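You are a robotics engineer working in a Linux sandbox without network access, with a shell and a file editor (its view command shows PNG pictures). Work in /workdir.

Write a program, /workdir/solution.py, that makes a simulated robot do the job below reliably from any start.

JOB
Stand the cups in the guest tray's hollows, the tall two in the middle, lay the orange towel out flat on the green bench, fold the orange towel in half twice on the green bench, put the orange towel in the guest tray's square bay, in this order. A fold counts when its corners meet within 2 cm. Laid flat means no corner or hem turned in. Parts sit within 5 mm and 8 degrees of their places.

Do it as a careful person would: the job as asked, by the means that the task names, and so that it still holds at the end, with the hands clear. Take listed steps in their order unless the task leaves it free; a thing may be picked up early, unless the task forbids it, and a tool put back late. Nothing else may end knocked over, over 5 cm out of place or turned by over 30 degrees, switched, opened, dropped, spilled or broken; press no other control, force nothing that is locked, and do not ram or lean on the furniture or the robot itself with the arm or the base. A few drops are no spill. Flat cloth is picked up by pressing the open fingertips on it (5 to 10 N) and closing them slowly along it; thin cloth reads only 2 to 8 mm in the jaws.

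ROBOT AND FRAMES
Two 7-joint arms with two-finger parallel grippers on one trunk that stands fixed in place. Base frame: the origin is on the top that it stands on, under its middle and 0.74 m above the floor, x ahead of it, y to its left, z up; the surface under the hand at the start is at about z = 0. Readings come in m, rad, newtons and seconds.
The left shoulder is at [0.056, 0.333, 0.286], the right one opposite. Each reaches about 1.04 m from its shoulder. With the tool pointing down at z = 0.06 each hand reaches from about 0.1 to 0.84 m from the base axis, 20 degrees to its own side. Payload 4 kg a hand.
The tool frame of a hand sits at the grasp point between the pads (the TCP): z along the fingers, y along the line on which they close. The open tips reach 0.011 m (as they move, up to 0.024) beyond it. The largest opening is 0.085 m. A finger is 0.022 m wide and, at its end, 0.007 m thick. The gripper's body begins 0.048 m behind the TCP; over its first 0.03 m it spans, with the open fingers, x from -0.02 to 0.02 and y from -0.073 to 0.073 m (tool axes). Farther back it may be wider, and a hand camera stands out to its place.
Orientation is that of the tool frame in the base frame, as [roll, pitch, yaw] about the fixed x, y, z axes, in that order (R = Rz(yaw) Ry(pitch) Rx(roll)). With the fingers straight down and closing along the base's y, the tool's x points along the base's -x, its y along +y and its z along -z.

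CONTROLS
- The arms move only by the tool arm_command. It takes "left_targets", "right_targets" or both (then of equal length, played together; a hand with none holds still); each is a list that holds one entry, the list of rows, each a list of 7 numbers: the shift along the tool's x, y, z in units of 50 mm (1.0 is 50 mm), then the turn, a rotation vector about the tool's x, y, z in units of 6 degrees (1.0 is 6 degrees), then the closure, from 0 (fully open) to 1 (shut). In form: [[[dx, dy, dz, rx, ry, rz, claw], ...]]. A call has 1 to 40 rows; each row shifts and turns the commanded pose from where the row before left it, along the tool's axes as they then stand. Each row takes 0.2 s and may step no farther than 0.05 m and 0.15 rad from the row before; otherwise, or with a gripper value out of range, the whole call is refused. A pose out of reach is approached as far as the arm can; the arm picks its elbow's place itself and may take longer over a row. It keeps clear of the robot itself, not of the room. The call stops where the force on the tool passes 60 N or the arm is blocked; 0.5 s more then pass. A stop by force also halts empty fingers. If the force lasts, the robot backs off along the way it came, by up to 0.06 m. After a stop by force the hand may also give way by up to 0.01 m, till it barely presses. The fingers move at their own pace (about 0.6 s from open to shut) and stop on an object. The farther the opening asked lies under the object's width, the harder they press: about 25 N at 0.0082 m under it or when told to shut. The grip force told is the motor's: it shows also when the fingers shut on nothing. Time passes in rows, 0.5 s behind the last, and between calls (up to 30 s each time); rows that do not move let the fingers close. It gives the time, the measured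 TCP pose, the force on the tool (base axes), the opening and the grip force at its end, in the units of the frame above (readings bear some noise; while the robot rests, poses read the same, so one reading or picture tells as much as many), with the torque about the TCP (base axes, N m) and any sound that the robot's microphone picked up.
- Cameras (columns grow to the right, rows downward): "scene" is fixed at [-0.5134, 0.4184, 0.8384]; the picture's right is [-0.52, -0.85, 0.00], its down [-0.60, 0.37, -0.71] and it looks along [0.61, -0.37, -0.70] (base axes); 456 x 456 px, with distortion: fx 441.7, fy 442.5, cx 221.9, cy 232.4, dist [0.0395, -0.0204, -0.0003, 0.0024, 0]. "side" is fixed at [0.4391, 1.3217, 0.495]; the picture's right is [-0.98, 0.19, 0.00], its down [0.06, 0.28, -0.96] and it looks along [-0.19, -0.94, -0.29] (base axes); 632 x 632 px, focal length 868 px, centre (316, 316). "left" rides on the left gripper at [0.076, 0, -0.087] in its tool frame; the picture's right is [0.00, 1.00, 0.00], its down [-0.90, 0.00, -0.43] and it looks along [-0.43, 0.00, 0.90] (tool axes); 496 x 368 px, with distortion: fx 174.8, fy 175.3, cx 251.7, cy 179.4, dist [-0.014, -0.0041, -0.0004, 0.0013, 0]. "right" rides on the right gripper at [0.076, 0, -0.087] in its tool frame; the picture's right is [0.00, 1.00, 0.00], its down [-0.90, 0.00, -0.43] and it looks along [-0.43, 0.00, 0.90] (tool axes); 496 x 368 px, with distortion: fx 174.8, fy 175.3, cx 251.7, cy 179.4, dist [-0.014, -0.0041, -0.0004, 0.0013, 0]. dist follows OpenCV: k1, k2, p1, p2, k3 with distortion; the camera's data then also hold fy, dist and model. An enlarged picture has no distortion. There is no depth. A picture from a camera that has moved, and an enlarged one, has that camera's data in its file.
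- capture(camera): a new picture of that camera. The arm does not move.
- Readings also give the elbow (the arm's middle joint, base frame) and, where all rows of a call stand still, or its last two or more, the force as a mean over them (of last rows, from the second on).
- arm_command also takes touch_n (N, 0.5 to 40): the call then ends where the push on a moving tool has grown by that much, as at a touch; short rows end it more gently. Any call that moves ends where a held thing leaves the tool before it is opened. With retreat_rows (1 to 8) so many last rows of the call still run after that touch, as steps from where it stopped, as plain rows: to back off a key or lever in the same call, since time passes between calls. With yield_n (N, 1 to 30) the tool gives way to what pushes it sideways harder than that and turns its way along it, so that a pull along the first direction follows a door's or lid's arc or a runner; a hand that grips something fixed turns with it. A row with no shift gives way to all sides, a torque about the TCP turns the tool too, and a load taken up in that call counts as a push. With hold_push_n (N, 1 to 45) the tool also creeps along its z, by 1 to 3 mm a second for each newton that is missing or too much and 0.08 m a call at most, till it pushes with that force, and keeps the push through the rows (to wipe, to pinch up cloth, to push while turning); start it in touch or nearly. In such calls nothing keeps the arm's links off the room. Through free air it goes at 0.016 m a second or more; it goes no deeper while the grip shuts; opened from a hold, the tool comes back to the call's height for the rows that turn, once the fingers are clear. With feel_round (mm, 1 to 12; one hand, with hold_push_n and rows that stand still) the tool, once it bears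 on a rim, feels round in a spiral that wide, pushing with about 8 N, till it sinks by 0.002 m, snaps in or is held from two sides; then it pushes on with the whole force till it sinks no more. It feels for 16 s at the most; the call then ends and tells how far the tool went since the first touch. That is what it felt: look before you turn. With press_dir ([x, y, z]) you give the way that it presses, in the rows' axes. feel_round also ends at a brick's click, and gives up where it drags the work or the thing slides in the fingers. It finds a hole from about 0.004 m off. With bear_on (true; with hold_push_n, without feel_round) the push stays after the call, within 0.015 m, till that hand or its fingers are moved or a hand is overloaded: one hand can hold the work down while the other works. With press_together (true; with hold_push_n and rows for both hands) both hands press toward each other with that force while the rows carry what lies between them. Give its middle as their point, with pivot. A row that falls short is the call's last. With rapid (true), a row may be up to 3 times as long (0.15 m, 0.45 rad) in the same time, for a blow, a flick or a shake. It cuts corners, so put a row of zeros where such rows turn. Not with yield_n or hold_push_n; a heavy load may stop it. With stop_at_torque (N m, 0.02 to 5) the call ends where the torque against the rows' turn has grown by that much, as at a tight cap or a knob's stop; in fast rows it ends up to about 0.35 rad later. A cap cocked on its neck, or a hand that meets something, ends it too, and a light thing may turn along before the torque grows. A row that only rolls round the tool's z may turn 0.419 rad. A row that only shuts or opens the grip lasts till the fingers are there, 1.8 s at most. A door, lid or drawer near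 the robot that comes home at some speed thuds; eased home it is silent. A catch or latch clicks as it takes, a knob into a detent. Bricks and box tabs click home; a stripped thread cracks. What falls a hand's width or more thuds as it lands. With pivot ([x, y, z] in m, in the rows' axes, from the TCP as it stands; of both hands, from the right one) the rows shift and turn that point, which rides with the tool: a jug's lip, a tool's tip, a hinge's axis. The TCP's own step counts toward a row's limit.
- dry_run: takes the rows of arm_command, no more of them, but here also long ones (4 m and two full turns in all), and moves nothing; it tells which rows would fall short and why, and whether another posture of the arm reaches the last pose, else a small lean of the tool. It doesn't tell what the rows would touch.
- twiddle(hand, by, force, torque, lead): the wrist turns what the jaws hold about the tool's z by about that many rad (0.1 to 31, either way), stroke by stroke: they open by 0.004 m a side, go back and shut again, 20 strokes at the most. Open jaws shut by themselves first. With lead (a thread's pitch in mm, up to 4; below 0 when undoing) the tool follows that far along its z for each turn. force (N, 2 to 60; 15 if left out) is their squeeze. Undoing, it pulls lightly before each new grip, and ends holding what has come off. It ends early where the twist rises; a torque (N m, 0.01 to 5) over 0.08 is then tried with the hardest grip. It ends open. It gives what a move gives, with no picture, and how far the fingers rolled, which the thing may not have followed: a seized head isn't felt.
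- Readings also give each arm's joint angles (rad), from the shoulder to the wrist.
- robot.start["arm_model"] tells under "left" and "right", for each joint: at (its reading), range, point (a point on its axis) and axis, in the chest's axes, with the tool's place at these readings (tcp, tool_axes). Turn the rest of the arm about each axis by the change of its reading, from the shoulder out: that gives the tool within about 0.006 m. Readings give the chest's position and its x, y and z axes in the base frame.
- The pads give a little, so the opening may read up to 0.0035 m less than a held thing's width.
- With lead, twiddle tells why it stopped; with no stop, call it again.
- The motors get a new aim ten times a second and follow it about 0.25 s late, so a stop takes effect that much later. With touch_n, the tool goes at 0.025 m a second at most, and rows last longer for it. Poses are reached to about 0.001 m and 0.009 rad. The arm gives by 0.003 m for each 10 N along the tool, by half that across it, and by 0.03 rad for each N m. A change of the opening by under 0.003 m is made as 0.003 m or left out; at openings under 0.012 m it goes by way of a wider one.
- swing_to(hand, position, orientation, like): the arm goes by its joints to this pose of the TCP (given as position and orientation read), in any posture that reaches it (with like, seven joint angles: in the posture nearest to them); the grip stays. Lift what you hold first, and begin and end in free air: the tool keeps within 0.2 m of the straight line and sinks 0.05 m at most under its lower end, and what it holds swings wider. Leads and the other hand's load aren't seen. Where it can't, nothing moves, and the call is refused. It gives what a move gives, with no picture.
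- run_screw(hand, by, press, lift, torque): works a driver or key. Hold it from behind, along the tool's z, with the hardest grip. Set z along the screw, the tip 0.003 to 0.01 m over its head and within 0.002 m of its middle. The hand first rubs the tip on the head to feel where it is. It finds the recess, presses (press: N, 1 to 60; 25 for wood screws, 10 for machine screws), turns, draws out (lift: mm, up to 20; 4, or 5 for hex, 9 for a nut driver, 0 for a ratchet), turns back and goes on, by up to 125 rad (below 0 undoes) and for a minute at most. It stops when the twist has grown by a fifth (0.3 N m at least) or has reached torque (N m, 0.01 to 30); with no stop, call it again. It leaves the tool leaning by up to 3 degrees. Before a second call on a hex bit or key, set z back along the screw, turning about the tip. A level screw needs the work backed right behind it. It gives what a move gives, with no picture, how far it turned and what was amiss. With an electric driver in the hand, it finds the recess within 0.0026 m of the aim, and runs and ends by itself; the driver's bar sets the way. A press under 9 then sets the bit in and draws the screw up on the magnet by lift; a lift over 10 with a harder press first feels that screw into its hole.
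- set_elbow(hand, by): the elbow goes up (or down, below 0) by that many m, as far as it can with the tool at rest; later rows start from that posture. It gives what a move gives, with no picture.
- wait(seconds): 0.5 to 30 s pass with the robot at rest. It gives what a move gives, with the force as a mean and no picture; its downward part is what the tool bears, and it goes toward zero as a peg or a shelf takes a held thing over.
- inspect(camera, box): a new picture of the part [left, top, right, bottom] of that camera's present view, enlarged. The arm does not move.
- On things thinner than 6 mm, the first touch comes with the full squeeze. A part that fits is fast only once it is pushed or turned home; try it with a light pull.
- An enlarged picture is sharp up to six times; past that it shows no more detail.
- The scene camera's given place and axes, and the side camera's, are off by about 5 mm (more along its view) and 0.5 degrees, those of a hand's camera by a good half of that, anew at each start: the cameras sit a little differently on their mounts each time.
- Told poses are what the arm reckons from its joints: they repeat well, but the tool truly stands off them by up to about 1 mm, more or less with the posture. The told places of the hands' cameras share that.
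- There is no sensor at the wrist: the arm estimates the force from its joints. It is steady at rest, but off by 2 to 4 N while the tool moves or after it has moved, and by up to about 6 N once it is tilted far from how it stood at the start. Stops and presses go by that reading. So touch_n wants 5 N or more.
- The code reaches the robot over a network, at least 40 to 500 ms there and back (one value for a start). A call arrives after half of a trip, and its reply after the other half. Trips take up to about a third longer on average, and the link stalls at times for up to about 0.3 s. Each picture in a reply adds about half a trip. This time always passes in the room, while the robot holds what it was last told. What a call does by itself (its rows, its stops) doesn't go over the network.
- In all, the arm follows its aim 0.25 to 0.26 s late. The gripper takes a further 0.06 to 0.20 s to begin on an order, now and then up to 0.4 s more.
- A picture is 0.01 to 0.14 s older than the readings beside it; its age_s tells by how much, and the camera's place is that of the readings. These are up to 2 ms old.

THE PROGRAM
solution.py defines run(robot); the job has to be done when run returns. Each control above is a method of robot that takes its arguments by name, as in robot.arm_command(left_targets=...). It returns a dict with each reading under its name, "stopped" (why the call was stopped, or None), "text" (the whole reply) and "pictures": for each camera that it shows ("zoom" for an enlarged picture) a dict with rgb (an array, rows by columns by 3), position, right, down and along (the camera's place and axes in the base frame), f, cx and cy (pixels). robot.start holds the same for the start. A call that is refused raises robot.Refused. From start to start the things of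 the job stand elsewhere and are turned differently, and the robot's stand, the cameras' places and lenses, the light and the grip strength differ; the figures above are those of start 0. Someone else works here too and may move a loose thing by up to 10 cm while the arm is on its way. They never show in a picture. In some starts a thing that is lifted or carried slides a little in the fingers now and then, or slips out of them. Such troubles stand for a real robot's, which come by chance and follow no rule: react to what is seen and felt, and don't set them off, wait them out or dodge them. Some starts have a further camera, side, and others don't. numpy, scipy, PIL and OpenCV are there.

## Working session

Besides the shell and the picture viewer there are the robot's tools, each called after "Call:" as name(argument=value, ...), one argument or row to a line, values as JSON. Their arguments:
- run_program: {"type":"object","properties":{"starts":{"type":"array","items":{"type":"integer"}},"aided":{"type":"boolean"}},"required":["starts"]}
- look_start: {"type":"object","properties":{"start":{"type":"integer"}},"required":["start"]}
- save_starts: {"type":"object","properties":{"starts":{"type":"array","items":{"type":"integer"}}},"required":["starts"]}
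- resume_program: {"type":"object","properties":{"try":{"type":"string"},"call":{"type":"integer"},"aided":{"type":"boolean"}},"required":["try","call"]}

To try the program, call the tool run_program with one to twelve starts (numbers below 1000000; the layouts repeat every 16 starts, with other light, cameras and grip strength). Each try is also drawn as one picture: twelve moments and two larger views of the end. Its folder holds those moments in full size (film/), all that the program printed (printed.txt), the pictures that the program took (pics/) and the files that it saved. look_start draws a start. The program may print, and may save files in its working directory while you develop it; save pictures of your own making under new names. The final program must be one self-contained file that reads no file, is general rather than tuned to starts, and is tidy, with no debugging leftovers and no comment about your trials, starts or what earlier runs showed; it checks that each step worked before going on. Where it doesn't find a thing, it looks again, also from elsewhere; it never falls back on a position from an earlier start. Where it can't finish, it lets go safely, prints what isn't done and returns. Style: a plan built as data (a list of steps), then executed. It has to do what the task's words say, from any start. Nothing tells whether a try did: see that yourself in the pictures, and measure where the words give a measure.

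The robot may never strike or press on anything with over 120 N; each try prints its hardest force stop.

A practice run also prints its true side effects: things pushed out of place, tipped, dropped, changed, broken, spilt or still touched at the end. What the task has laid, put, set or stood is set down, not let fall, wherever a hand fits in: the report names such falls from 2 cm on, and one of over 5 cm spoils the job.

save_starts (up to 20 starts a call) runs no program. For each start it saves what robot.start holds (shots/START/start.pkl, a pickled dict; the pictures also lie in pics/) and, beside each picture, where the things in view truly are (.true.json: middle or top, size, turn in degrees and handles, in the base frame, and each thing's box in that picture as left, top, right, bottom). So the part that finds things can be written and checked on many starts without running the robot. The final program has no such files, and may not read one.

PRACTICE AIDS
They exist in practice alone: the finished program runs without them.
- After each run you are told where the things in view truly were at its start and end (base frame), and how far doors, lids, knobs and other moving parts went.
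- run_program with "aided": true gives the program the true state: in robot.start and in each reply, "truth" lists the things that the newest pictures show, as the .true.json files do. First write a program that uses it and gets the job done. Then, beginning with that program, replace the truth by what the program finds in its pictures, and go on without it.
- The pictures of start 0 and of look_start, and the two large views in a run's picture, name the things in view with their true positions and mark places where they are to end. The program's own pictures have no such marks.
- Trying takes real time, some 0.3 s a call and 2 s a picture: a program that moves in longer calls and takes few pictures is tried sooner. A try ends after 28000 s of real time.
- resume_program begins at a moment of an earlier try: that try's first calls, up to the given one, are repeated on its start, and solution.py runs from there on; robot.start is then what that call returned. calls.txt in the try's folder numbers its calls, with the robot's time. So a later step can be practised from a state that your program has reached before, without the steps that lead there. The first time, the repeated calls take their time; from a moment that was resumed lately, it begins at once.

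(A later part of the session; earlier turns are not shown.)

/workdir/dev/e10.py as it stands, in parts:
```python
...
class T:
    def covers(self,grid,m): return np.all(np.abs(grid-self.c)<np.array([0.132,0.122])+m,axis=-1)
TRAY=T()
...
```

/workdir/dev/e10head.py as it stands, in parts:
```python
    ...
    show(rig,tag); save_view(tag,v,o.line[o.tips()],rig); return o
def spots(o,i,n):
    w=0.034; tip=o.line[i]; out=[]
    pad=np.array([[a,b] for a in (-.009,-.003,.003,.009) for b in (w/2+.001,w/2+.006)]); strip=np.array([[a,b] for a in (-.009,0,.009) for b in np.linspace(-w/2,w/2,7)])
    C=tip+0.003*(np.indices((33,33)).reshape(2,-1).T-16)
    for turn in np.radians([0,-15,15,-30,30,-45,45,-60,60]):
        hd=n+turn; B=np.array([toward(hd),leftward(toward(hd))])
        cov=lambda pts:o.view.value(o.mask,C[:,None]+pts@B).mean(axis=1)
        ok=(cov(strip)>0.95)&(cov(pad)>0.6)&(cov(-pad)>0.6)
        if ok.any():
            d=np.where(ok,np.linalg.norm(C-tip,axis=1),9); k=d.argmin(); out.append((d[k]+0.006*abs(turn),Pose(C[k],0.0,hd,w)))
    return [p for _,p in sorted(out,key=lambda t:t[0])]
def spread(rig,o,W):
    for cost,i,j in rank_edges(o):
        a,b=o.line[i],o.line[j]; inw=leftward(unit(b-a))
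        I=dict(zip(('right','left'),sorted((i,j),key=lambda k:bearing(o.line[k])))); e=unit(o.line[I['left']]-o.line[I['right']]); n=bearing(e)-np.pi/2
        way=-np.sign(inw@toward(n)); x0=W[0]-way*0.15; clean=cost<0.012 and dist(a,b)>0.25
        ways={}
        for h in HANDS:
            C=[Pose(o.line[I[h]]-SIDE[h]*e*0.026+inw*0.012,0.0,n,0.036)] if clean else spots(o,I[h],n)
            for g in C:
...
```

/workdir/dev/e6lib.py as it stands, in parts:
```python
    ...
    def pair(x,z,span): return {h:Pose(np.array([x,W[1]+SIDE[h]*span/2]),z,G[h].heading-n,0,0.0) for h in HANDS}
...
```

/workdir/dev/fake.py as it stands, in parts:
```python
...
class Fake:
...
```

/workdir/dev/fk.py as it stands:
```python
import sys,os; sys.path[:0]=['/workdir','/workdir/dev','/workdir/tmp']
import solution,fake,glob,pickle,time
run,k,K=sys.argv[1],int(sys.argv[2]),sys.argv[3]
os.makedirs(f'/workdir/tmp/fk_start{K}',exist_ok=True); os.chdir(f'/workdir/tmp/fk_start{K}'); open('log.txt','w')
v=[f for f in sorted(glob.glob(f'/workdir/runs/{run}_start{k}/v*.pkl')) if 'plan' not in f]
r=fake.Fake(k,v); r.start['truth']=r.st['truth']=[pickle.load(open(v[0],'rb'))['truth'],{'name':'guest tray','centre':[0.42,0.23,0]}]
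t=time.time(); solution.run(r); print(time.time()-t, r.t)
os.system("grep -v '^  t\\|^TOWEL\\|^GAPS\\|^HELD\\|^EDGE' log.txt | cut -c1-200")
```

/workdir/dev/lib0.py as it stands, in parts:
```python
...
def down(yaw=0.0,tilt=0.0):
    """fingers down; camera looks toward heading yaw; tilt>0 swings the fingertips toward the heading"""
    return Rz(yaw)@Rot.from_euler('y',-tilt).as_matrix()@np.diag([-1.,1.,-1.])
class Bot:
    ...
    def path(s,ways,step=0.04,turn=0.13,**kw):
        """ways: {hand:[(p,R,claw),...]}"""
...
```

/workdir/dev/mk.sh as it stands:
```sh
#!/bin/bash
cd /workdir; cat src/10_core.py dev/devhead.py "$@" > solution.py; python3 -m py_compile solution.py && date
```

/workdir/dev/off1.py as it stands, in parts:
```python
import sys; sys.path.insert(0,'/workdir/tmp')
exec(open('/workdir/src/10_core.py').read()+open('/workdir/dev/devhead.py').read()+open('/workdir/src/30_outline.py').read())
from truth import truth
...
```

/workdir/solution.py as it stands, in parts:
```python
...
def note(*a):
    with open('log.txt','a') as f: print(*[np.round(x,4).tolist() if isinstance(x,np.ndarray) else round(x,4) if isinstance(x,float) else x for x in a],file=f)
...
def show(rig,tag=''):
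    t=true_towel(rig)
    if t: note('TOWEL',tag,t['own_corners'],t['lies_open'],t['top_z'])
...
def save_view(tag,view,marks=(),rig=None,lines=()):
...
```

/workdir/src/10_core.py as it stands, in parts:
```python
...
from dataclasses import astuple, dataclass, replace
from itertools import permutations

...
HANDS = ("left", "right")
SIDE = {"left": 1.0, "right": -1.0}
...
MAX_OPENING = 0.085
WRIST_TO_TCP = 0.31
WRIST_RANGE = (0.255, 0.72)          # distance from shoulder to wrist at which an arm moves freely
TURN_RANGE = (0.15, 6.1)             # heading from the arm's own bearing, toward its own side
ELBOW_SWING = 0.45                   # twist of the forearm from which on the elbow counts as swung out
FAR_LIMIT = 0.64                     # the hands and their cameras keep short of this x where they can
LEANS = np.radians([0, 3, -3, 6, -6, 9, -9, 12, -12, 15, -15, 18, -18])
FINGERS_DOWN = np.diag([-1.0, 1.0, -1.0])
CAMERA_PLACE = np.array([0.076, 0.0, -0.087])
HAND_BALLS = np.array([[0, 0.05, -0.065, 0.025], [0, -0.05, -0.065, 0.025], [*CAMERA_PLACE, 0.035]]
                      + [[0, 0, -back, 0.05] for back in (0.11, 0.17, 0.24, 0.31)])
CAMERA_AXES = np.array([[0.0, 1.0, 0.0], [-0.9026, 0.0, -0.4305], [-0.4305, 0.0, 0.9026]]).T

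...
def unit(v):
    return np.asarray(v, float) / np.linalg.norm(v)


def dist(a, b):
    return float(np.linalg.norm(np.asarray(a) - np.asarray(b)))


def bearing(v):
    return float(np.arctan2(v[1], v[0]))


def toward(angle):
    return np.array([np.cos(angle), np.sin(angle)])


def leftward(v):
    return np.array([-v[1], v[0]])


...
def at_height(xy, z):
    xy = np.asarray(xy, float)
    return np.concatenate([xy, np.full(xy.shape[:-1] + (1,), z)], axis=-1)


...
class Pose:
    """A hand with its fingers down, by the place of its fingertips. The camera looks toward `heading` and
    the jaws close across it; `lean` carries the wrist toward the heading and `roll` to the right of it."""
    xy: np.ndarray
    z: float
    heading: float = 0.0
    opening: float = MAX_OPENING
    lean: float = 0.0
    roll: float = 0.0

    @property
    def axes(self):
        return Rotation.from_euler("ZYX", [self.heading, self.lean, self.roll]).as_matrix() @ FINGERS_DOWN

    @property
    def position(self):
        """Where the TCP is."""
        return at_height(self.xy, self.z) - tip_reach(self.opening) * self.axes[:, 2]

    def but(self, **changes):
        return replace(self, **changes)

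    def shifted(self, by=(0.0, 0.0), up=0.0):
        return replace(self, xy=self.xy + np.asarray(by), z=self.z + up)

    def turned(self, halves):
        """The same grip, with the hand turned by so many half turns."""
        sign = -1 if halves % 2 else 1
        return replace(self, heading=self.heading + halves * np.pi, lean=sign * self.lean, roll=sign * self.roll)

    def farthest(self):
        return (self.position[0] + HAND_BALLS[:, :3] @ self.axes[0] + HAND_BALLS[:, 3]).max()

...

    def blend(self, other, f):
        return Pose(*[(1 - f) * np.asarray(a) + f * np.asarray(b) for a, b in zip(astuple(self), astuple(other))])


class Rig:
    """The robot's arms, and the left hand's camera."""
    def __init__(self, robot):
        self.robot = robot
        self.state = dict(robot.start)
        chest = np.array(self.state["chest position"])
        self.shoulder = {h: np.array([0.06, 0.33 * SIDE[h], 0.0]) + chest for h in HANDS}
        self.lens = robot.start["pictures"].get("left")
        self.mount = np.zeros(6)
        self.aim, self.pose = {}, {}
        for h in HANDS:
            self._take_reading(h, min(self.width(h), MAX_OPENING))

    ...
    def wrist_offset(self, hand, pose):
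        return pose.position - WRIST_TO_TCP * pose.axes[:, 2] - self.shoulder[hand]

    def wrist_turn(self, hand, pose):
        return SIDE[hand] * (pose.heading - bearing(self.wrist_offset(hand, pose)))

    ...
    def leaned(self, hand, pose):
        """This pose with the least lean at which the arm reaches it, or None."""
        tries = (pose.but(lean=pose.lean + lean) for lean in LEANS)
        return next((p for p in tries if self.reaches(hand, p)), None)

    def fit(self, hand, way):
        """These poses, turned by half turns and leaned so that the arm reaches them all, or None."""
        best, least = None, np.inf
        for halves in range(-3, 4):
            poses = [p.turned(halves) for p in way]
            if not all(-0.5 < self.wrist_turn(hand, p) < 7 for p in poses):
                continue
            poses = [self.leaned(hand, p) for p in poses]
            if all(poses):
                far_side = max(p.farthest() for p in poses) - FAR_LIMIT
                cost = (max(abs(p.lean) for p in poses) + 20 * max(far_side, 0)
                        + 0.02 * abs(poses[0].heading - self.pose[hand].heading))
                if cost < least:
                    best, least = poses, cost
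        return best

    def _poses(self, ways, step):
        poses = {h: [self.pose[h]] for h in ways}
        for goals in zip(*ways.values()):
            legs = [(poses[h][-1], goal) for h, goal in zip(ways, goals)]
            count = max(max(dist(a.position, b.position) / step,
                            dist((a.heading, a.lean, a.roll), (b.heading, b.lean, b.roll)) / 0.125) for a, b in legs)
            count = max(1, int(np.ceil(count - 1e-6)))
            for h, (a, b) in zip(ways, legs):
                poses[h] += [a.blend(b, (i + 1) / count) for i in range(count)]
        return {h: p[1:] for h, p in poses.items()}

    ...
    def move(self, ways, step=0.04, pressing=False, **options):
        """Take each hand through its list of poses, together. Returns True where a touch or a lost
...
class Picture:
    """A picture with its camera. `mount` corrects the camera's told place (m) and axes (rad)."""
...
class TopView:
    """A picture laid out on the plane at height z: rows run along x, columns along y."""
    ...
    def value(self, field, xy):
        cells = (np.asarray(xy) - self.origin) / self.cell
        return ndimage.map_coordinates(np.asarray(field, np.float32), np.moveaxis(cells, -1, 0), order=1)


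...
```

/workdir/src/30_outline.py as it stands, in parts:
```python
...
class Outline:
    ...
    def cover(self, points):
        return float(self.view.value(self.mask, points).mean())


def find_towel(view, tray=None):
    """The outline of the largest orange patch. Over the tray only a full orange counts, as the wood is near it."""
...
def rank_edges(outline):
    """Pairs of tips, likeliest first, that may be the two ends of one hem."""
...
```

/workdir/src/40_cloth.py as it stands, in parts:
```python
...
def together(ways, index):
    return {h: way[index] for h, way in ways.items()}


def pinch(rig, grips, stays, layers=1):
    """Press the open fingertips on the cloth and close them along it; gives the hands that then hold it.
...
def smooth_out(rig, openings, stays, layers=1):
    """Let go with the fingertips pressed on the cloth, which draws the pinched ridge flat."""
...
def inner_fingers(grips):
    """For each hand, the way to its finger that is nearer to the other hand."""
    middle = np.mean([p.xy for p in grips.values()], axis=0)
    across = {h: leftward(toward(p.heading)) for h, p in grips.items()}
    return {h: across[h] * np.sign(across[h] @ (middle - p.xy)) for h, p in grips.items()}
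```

```bash
cd /workdir && for r in 010_start1 011_start0 011_start1 011_start7 011_start8; do echo "== $r"; grep "^EDGE" runs/$r/log.txt | tail -1 | sed 's/np.float64//g; s/array//g; s/\([0-9]\.[0-9][0-9][0-9]\)[0-9]*/\1/g' | cut -c1-420; grep "^  t" runs/$r/log.txt | tail -2 | sed 's/ w0[^ ]* g[^ ]*//g' | cut -c1-420; done
```

```text
== 010_start1
EDGE 0.041 False [0.255, -0.239] [0.461, -0.184] -1.306 {'left': Pose(xy=([ 0.428, -0.193]), z=0.0, heading=(2.096), opening=0.034, lean=(0.0), roll=-0.0), 'right': Pose(xy=([ 0.279, -0.242]), z=0.0, heading=(-1.306), opening=0.034, lean=(-0.209), roll=0.0)}
  t 8.8 set | l [0.356,-0.1206,0.3404] F[-3.2,-1.1,-0.2] ez0.64 q[0.9,0.6,-0.3,1.0,0.2,1.6,2.1] | r [0.4,-0.3598,0.2507] F[-0.2,0.1,0.6] ez0.70 q[-0.5,0.2,-0.5,1.9,0.1,1.1,2.6]  {'left hand out of reach, approached as far as the arm can': 'row 1'}
  t 13.1 arm | l [0.358,-0.1144,0.2305] F[-2.7,-0.8,-2.1] ez0.63 q[1.0,0.6,-0.0,1.2,-0.0,1.3,1.0] | r [0.3481,-0.2884,0.1681] F[0.9,-1.6,-0.6] ez0.70 q[-0.3,0.2,-0.5,2.2,0.1,0.8,1.7] stopped in row 16 (left hand): the arm was blocked (hand on the other arm); the commanded  {'stops so far': 1}
== 011_start0
EDGE 0.043 False [0.335, -0.247] [0.536, -0.186] -1.275 {'left': Pose(xy=([ 0.506, -0.195]), z=0.0, heading=(1.866), opening=0.044, lean=(0.0), roll=-0.0), 'right': Pose(xy=([ 0.362, -0.253]), z=0.0, heading=(-4.154), opening=0.044, lean=(0.0), roll=-0.0)}
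  t 25.7 arm | l [0.4912,-0.1979,0.0459] F[7.6,1.4,-6.2] ez0.46 q[0.9,1.2,-0.0,0.7,0.0,1.2,0.4] | r [0.3764,-0.2429,0.0489] F[-8.3,-2.8,3.6] ez0.65 q[0.3,0.5,0.0,2.3,0.0,0.4,-1.3]  
  t 29.5 arm | l [0.5196,-0.1436,0.1728] F[21.2,7.4,-2.3] ez0.52 q[0.8,1.0,0.0,0.7,-0.0,1.5,0.2] | r [0.428,-0.2238,0.1767] F[-23.0,-10.1,0.4] ez0.66 q[-0.4,0.5,-1.0,1.9,0.5,1.0,-1.4]  {'left hand out of reach, approached as far as the arm can': 'row 6 (row 6: the arm would meet the other arm; short by 0.01 m and 0.035 rad)'}
== 011_start1
EDGE 0.045 False [0.269, -0.278] [0.461, -0.184] -1.116 {'left': Pose(xy=([ 0.422, -0.193]), z=0.0, heading=(2.025), opening=0.044, lean=(0.0), roll=-0.0), 'right': Pose(xy=([ 0.287 , -0.266]), z=0.0, heading=(-1.901), opening=0.044, lean=(-0.104), roll=0.0)}
  t 27.9 arm | l [0.4059,-0.2012,0.0476] F[2.2,-1.0,-1.9] ez0.36 q[0.6,1.4,-1.4,1.0,1.3,1.5,-0.5] | r [0.3065,-0.2714,0.0486] F[-5.2,0.2,0.4] ez0.66 q[0.4,0.5,0.1,2.4,0.1,0.3,0.8]  
  t 30.0 arm | l [0.4041,-0.2016,0.0707] F[2.7,-1.6,0.4] ez0.46 q[0.7,1.2,-0.9,1.0,0.8,1.3,-0.3] | r [0.3074,-0.2717,0.0727] F[-3.7,1.0,-0.1] ez0.68 q[0.4,0.4,0.1,2.4,0.1,0.4,0.9]  {'left hand out of reach, approached as far as the arm can': 'row 1 (row 1: the arm would meet the other arm; short by 0.003 m and 0.0 rad)'}
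== 011_start7
EDGE 0.049 False [0.309, -0.348] [0.518, -0.310] -1.394 {'left': Pose(xy=([ 0.493, -0.310]), z=0.0, heading=(2.009), opening=0.044, lean=(0.209), roll=-0.0), 'right': Pose(xy=([ 0.339, -0.348 ]), z=0.0, heading=(-1.394), opening=0.044, lean=(0.0), roll=0.0)}
  t 21.4 arm | l [0.478,-0.3118,0.0472] F[9.1,0.9,-4.4] ez0.42 q[1.0,1.2,0.0,0.6,-0.1,1.1,0.2] | r [0.3566,-0.3449,0.047] F[-4.9,-1.4,-0.1] ez0.66 q[-0.2,0.5,-0.1,2.3,0.2,0.3,1.6]  
  t 27.8 arm | l [0.4972,-0.2693,0.1421] F[18.6,10.4,-4.5] ez0.48 q[0.9,1.1,0.0,0.6,-0.1,1.3,0.1] | r [0.393,-0.3175,0.1575] F[-18.8,-12.1,1.1] ez0.47 q[-0.9,1.1,-1.8,2.1,1.1,1.5,0.7]  {'left hand out of reach, approached as far as the arm can': 'row 5 (row 5: the arm would meet the other arm; short by 0.023 m and 0.087 rad)'}
== 011_start8
EDGE 0.027 False [0.506, 0.020] [0.288, 0.017] -4.697 {'left': Pose(xy=([ 0.312, -0.001]), z=0.0, heading=(0.538), opening=0.044, lean=(0.0), roll=0.0), 'right': Pose(xy=([0.476, 0.014]), z=0.0, heading=(-4.697), opening=0.044, lean=(0.0), roll=0.0)}
  t 57.3 arm | l [0.3241,-0.0196,0.047] F[-1.0,-0.9,0.5] ez0.61 q[0.8,0.7,-0.2,1.9,0.2,0.6,1.5] | r [0.4546,0.0131,0.0475] F[-0.3,1.1,-0.3] ez0.58 q[0.7,0.8,0.0,1.6,-0.0,0.8,-2.3]  
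  t 62.1 arm | l [0.4082,-0.0246,0.2017] F[0.1,0.8,-1.5] ez0.64 q[1.0,0.6,0.3,1.5,-0.1,1.2,0.2] | r [0.5009,-0.0413,0.2026] F[1.4,2.6,0.7] ez0.62 q[0.4,0.7,-0.4,1.3,0.3,1.3,-0.7] stopped in row 19 (right hand): the arm was blocked (forearm on the other arm); the comman {'the left forearm leant on something, up to 68 N': '', 'hardest press of base, trunk or arm so far': '76 N', 'stops so far': 1}
```

```bash
cd /workdir && python3 - <<'EOF'
s=open('src/10_core.py').read()
s=s.replace('''HAND_BALLS = np.array([[0, 0.05, -0.065, 0.025], [0, -0.05, -0.065, 0.025], [*CAMERA_PLACE, 0.035]]
                      + [[0, 0, -back, 0.05] for back in (0.11, 0.17, 0.24, 0.31)])
''','')
s=s.replace('''WRIST_TO_TCP = 0.31
''','''UPPER_ARM, FOREARM, WRIST_TO_TCP = 0.42, 0.314, 0.31
''')
a=s.index("    def farthest(self):"); b=s.index("    def blend(self")
s=s[:a]+'''    @cached_property
    def balls(self):
        """Balls (x, y, z, radius) that fill the hand behind its fingers, the camera and the wrist."""
        knuckle = 0.026 + 0.28 * self.opening
        balls = np.array([[0, knuckle, -0.065, 0.025], [0, -knuckle, -0.065, 0.025], [*CAMERA_PLACE, 0.035],
                          [0, 0, -0.11, 0.045], [0, 0, -0.17, 0.048], [0, 0, -0.24, 0.052], [0, 0, -WRIST_TO_TCP, 0.06]])
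        balls[:, :3] = self.position + balls[:, :3] @ self.axes.T
        return balls

'''+s[b:]
s=s.replace('''    @property
    def axes(self):''','''    @cached_property
    def axes(self):''').replace('''    @property
    def position(self):''','''    @cached_property
    def position(self):''')
s=s.replace("from itertools import permutations","from functools import cached_property\nfrom itertools import permutations, product")
a=s.index("    def fit(self, hand, way):"); b=s.index("    def _poses(self")
s=s[:a]+'''    def arm_balls(self, hand, pose):
        """Balls that fill the hand and the forearm, with the elbow up."""
        out = self.wrist_offset(hand, pose)
        reach = np.linalg.norm(out)
        along = (UPPER_ARM ** 2 - FOREARM ** 2 + reach ** 2) / (2 * reach)
        up = unit([0, 0, 1] - out * out[2] / reach ** 2)
        elbow = along * out / reach + np.sqrt(max(UPPER_ARM ** 2 - along ** 2, 0)) * up
        forearm = self.shoulder[hand] + np.linspace(out, elbow, 7)[1:]
        return np.vstack([pose.balls, at_height(forearm, 0.052)])

    def gap(self, ways):
        """The least room between the two arms as they go through their poses together."""
        pairs = ((self.arm_balls("left", p), self.arm_balls("right", q)) for p, q in zip(ways["left"], ways["right"]))
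        return min((np.linalg.norm(a[:, None, :3] - b[:, :3], axis=-1) - a[:, 3:] - b[:, 3]).min() for a, b in pairs)

    def fits(self, hand, way):
        """Each way to turn these poses by half turns and lean them so that the arm reaches them all, with its cost."""
        for halves in range(-3, 4):
            poses = [p.turned(halves) for p in way]
            if all(-0.5 < self.wrist_turn(hand, p) < 7 for p in poses):
                poses = [self.leaned(hand, p) for p in poses]
                if all(poses):
                    far_side = max((p.balls[:, 0] + p.balls[:, 3]).max() for p in poses) - self.far_limit
                    yield (max(abs(p.lean) for p in poses) + 20 * max(far_side, 0)
                           + 0.02 * abs(poses[0].heading - self.pose[hand].heading)), poses

    def fit(self, hand, way):
        """The easiest of these, or None."""
        return min(self.fits(hand, way), key=lambda fit: fit[0], default=(None, None))[1]

'''+s[b:]
s=s.replace("FAR_LIMIT = 0.64                     # the hands and their cameras keep short of this x where they can\n","")
s=s.replace("        self.mount = np.zeros(6)\n","        self.mount = np.zeros(6)\n        self.far_limit = 0.64\n")
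open('src/10_core.py','w').write(s)
EOF
cat > src/45_spread.py <<'EOF'

# ---------------------------------------------------------------- laying the towel flat

PINCH = 0.035                        # opening of the jaws for a pinch of one layer
HANG = 0.305                         # height from which the towel hangs free


def spots_near(outline, index, heading):
    """Grips near a tip of the outline that have cloth under and between both fingers, with their costs."""
    pad = np.array(list(product((-0.009, -0.003, 0.003, 0.009), (PINCH / 2 + 0.001, PINCH / 2 + 0.006))))
    between = np.array(list(product((-0.009, 0, 0.009), np.linspace(-PINCH / 2, PINCH / 2, 7))))
    offsets = 0.003 * np.array(list(product(range(-16, 17), repeat=2)))
    places = outline.line[index] + offsets[np.argsort(np.linalg.norm(offsets, axis=1))]
    spots = []
    for turn in np.radians(range(-60, 61, 15)):
        axes = np.array([toward(heading + turn), leftward(toward(heading + turn))])
        covered = [outline.cover(places[:, None] + part @ axes) for part in (between, pad, -pad)]
        good = places[(covered[0] > 0.95) & (covered[1] > 0.6) & (covered[2] > 0.6)]
        if len(good):
            spots.append((dist(good[0], outline.line[index]) + 0.006 * abs(turn), Pose(good[0], 0.0, heading + turn, PINCH)))
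    return spots


@dataclass
class Edge:
    """An edge of the towel to lift it by: the outline's points at its ends, by hand."""
    outline: Outline
    ends: dict
    inward: np.ndarray
    clean: bool

    @property
    def along(self):
        return unit(self.outline.line[self.ends["left"]] - self.outline.line[self.ends["right"]])

    @property
    def heading(self):
        return bearing(self.along) - np.pi / 2

    def spots(self, hand):
        if not self.clean:
            return spots_near(self.outline, self.ends[hand], self.heading)
        place = self.outline.line[self.ends[hand]] - 0.026 * SIDE[hand] * self.along + 0.012 * self.inward
        return [(0.0, Pose(place, 0.0, self.heading, PINCH))]

    def way(self, hand, grip, centre):
        """The poses of one hand: pinch, draw apart, turn the edge square to the robot, hang, lay down."""
        ends = self.outline.line[list(self.ends.values())]
        half = max(dist(*ends) / 2 - 0.04, 0.09)
        onward = -np.sign(self.inward @ toward(self.heading))
        start = centre - [0.15 * onward, 0]
        across = leftward(toward(grip.heading))
        shut = grip.shifted(-SIDE[hand] * np.sign(across @ self.along) * across * PINCH / 2).but(opening=0.0)
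        turning = [Pose((1 - f) * ends.mean(axis=0) + f * start + SIDE[hand] * half * leftward(toward((1 - f) * self.heading)),
                        0.11 + f * (HANG - 0.11), grip.heading - f * self.heading, 0.0, (1 - f) * grip.lean)
                   for f in np.linspace(0, 1, 4)]
        laying = [turning[-1].shifted([onward * run, 0]).but(z=z)
                  for run, z in ((0, 0.275), (0.05, 0.21), (0.255, 0.016), (0.265, 0.006))]
        return [grip, shut] + turning + laying


def likely_edges(outline):
    for cost, first, last in rank_edges(outline):
        a, b = outline.line[first], outline.line[last]
        ends = dict(zip(("right", "left"), sorted((first, last), key=lambda i: bearing(outline.line[i] + [0.1, 0]))))
        yield Edge(outline, ends, leftward(unit(b - a)), cost < 0.012 and dist(a, b) > 0.25)


def plan_spread(rig, edge, centre, blocked):
    """The cheapest pair of ways for this edge that keeps the arms apart, or None."""
    choices = {h: [] for h in HANDS}
    for h in HANDS:
        spots = sorted((s for s in edge.spots(h) if not blocked(s[1])), key=lambda s: s[0])[:4]
        for (cost, grip), lean in product(spots, (0, 0.12, -0.12)):
            choices[h] += [(cost + 0.04 * effort, way) for effort, way in rig.fits(h, edge.way(h, grip.but(lean=lean), centre))]
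    for (_, left), (_, right) in sorted(product(*choices.values()), key=lambda pair: pair[0][0] + pair[1][0])[:300]:
        ways = {"left": left, "right": right}
        if rig.gap({h: way[:6] for h, way in ways.items()}) > 0.006:
            return ways
    return None


def spread(rig, edge, ways):
    """Lift the towel by both ends of an edge, draw that edge taut and lay the towel down, dragging it out."""
    grips = together(ways, 0)
    stays = inner_fingers(grips)
    if len(pinch(rig, grips, stays)) < 2:
        return smooth_out(rig, {h: 0.04 for h in HANDS}, stays)

    def apart(index, span):
        middle = (ways["left"][index].xy + ways["right"][index].xy) / 2
        return {h: way[index].but(xy=middle + span / 2 * unit(way[index].xy - middle)) for h, way in ways.items()}

    def through(indices, span):
        return {h: [apart(i, span)[h] for i in indices] for h in HANDS}

    span = dist(rig.pose["left"].xy, rig.pose["right"].xy)
    span = span + 0.006 if edge.clean else max(span, 0.18)
    rig.move(through(range(2, 6), span), step=0.035)
    show(rig, 'hang')  # DEV
    if not edge.clean:
        rig.move(through([5], 0.33), step=0.003, touch_n=6)
        span = dist(rig.pose["left"].xy, rig.pose["right"].xy) - 0.002
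        note('SPAN', span)  # DEV
    rig.move(through(range(6, 10), span), step=0.025)
    smooth_out(rig, {h: PINCH for h in HANDS}, inner_fingers(rig.pose))
EOF
python3 - <<'EOF'
s=open('/workdir/src/30_outline.py').read()
s=s.replace('''        return float(self.view.value(self.mask, points).mean())''','''        """The share of each row of points that lies on cloth."""
        return self.view.value(self.mask, points).mean(axis=-1)''')
open('/workdir/src/30_outline.py','w').write(s)
s=open('/workdir/dev/e8.py').read()
open('/workdir/dev/e10head.py','w').write(s[:s.index('def spots(')]+'''def spread_pass(rig,o,W):
    blocked=lambda p:TRAY.covers(p.xy,0.03)
    for edge in likely_edges(o):
        ways=plan_spread(rig,edge,W,blocked)
        if ways: break
    G=together(ways,0); note('EDGE',edge.clean,rig.gap(ways),G); save_view('plan',o.view,[p.xy for p in G.values()],rig,[[o.line[i] for i in edge.ends.values()]])
    spread(rig,edge,ways)
''')
s=open('/workdir/dev/e10.py').read()
open('/workdir/dev/e10.py','w').write(s.replace('spread(rig,o,W)','spread_pass(rig,o,W)'))
EOF
dev/mk.sh src/30_outline.py src/40_cloth.py src/45_spread.py dev/e10head.py dev/e10.py
cat > dev/off2.py <<'EOF'
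import sys,os,glob,pickle,time; sys.path[:0]=['/workdir','/workdir/dev']
import solution as S, fake, numpy as np
for k in (0,1,2,3,4,5,6,7,8,9,10,13):
    r=fake.Fake(k); rig=S.Rig(r); tray={6:[.37,.23],9:[.37,.38],11:[.42,.28]}.get(k,[.42,.23]); S.TRAY.c=np.array(tray); W=np.array([tray[0]+.01,min(0,tray[1]-.31)])
    out=[]
    for f in sorted(glob.glob(f'/workdir/runs/010_start{k}/v*_plan.pkl')):
        d=pickle.load(open(f,'rb')); half=(d['shape'][0]-1)/2000; o=S.find_towel(S.TopView(S.Picture(d),d['origin']+half,half,0.003),S.TRAY); t=time.time()
        for n,e in enumerate(S.likely_edges(o)):
            w=S.plan_spread(rig,e,W,lambda p:S.TRAY.covers(p.xy,0.03))
            if w: break
        out.append(f"[e{n} {'C' if e.clean else 'h'} gap{rig.gap(w)*1e3:.0f} lean{[round(float(w[h][0].lean),2) for h in w]} hd{[round(float(w[h][0].heading),1) for h in w]} {time.time()-t:.1f}s]" if w else 'NONE')
    print(k,*out)
EOF
python3 dev/off2.py; python3 dev/fk.py 010 3 2 | head -5
```

```text
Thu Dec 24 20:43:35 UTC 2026
0 [e0 h gap11 lean[0.0, 0.0] hd[1.3, -1.3] 0.1s] [e0 h gap18 lean[0.0, 0.0] hd[1.4, -1.2] 0.1s] [e0 h gap18 lean[0.0, 0.0] hd[1.6, -2.1] 0.1s] [e0 h gap67 lean[0.0, 0.0] hd[0.1, 0.1] 0.1s]
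1 [e0 h gap11 lean[0.0, -0.16] hd[1.3, -1.6] 0.1s]
2 [e0 h gap10 lean[0.0, 0.0] hd[-0.5, -0.5] 0.1s] [e0 C gap67 lean[0.0, 0.0] hd[-0.1, -0.1] 0.0s]
3 [e0 h gap20 lean[0.05, 0.0] hd[1.6, -1.1] 0.1s] [e0 C gap63 lean[0.0, 0.0] hd[0.0, 0.0] 0.0s]
4 [e0 h gap11 lean[0.0, 0.12] hd[-0.6, -0.9] 0.1s] [e0 C gap64 lean[0.0, 0.0] hd[-0.0, -0.0] 0.0s]
5 [e0 h gap7 lean[0.0, 0.12] hd[-0.5, -1.3] 0.1s] [e0 h gap7 lean[0.0, 0.0] hd[1.6, -1.2] 0.1s] [e0 C gap59 lean[0.0, 0.0] hd[0.1, 0.1] 0.0s] [e0 C gap61 lean[0.0, 0.0] hd[0.0, 0.0] 0.0s]
6 [e0 h gap10 lean[0.0, 0.0] hd[2.4, -0.7] 0.1s] [e0 C gap61 lean[0.0, 0.0] hd[-0.0, -0.0] 0.0s]
7 [e0 h gap11 lean[-0.16, 0.12] hd[-0.6, -1.4] 0.1s] [e0 h gap32 lean[0.12, 0.0] hd[1.4, -1.2] 0.1s] [e0 C gap66 lean[0.0, 0.0] hd[0.0, 0.0] 0.0s]
8 [e0 h gap6 lean[0.0, 0.0] hd[1.5, -1.4] 0.1s] [e0 C gap59 lean[0.0, 0.0] hd[0.2, -2.9] 0.0s]
9 [e0 h gap11 lean[0.0, 0.0] hd[2.1, -1.1] 0.1s] [e0 C gap61 lean[0.0, 0.0] hd[3.1, -0.1] 0.0s]
10 [e0 h gap19 lean[0.0, 0.0] hd[2.3, -1.3] 0.1s] [e0 C gap57 lean[0.0, 0.0] hd[-0.0, -0.0] 0.0s]
13 [e0 h gap24 lean[0.12, 0.0] hd[1.0, -1.6] 0.1s] [e0 C gap60 lean[0.0, 0.0] hd[0.1, 0.1] 0.0s] [e0 C gap56 lean[0.0, 0.0] hd[-0.0, -0.0] 0.0s]
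SPAN 0.208
AREA 0.0609 [0.2323, 0.2743, 0.222, 0.2661] [0.002, 0.0027, 0.0018, 0.0177] 0.8
AREA 0.0749 [0.2718, 0.2715, 0.2739, 0.2741] [0.002, 0.0016, 0.0029, 0.003] 0.98
VAR 2 0.045 0.6 0.012 0.085 0
OFF [-0.001, -0.001]Exception ignored on flushing sys.stdout:
BrokenPipeError: [Errno 32] Broken pipe
```

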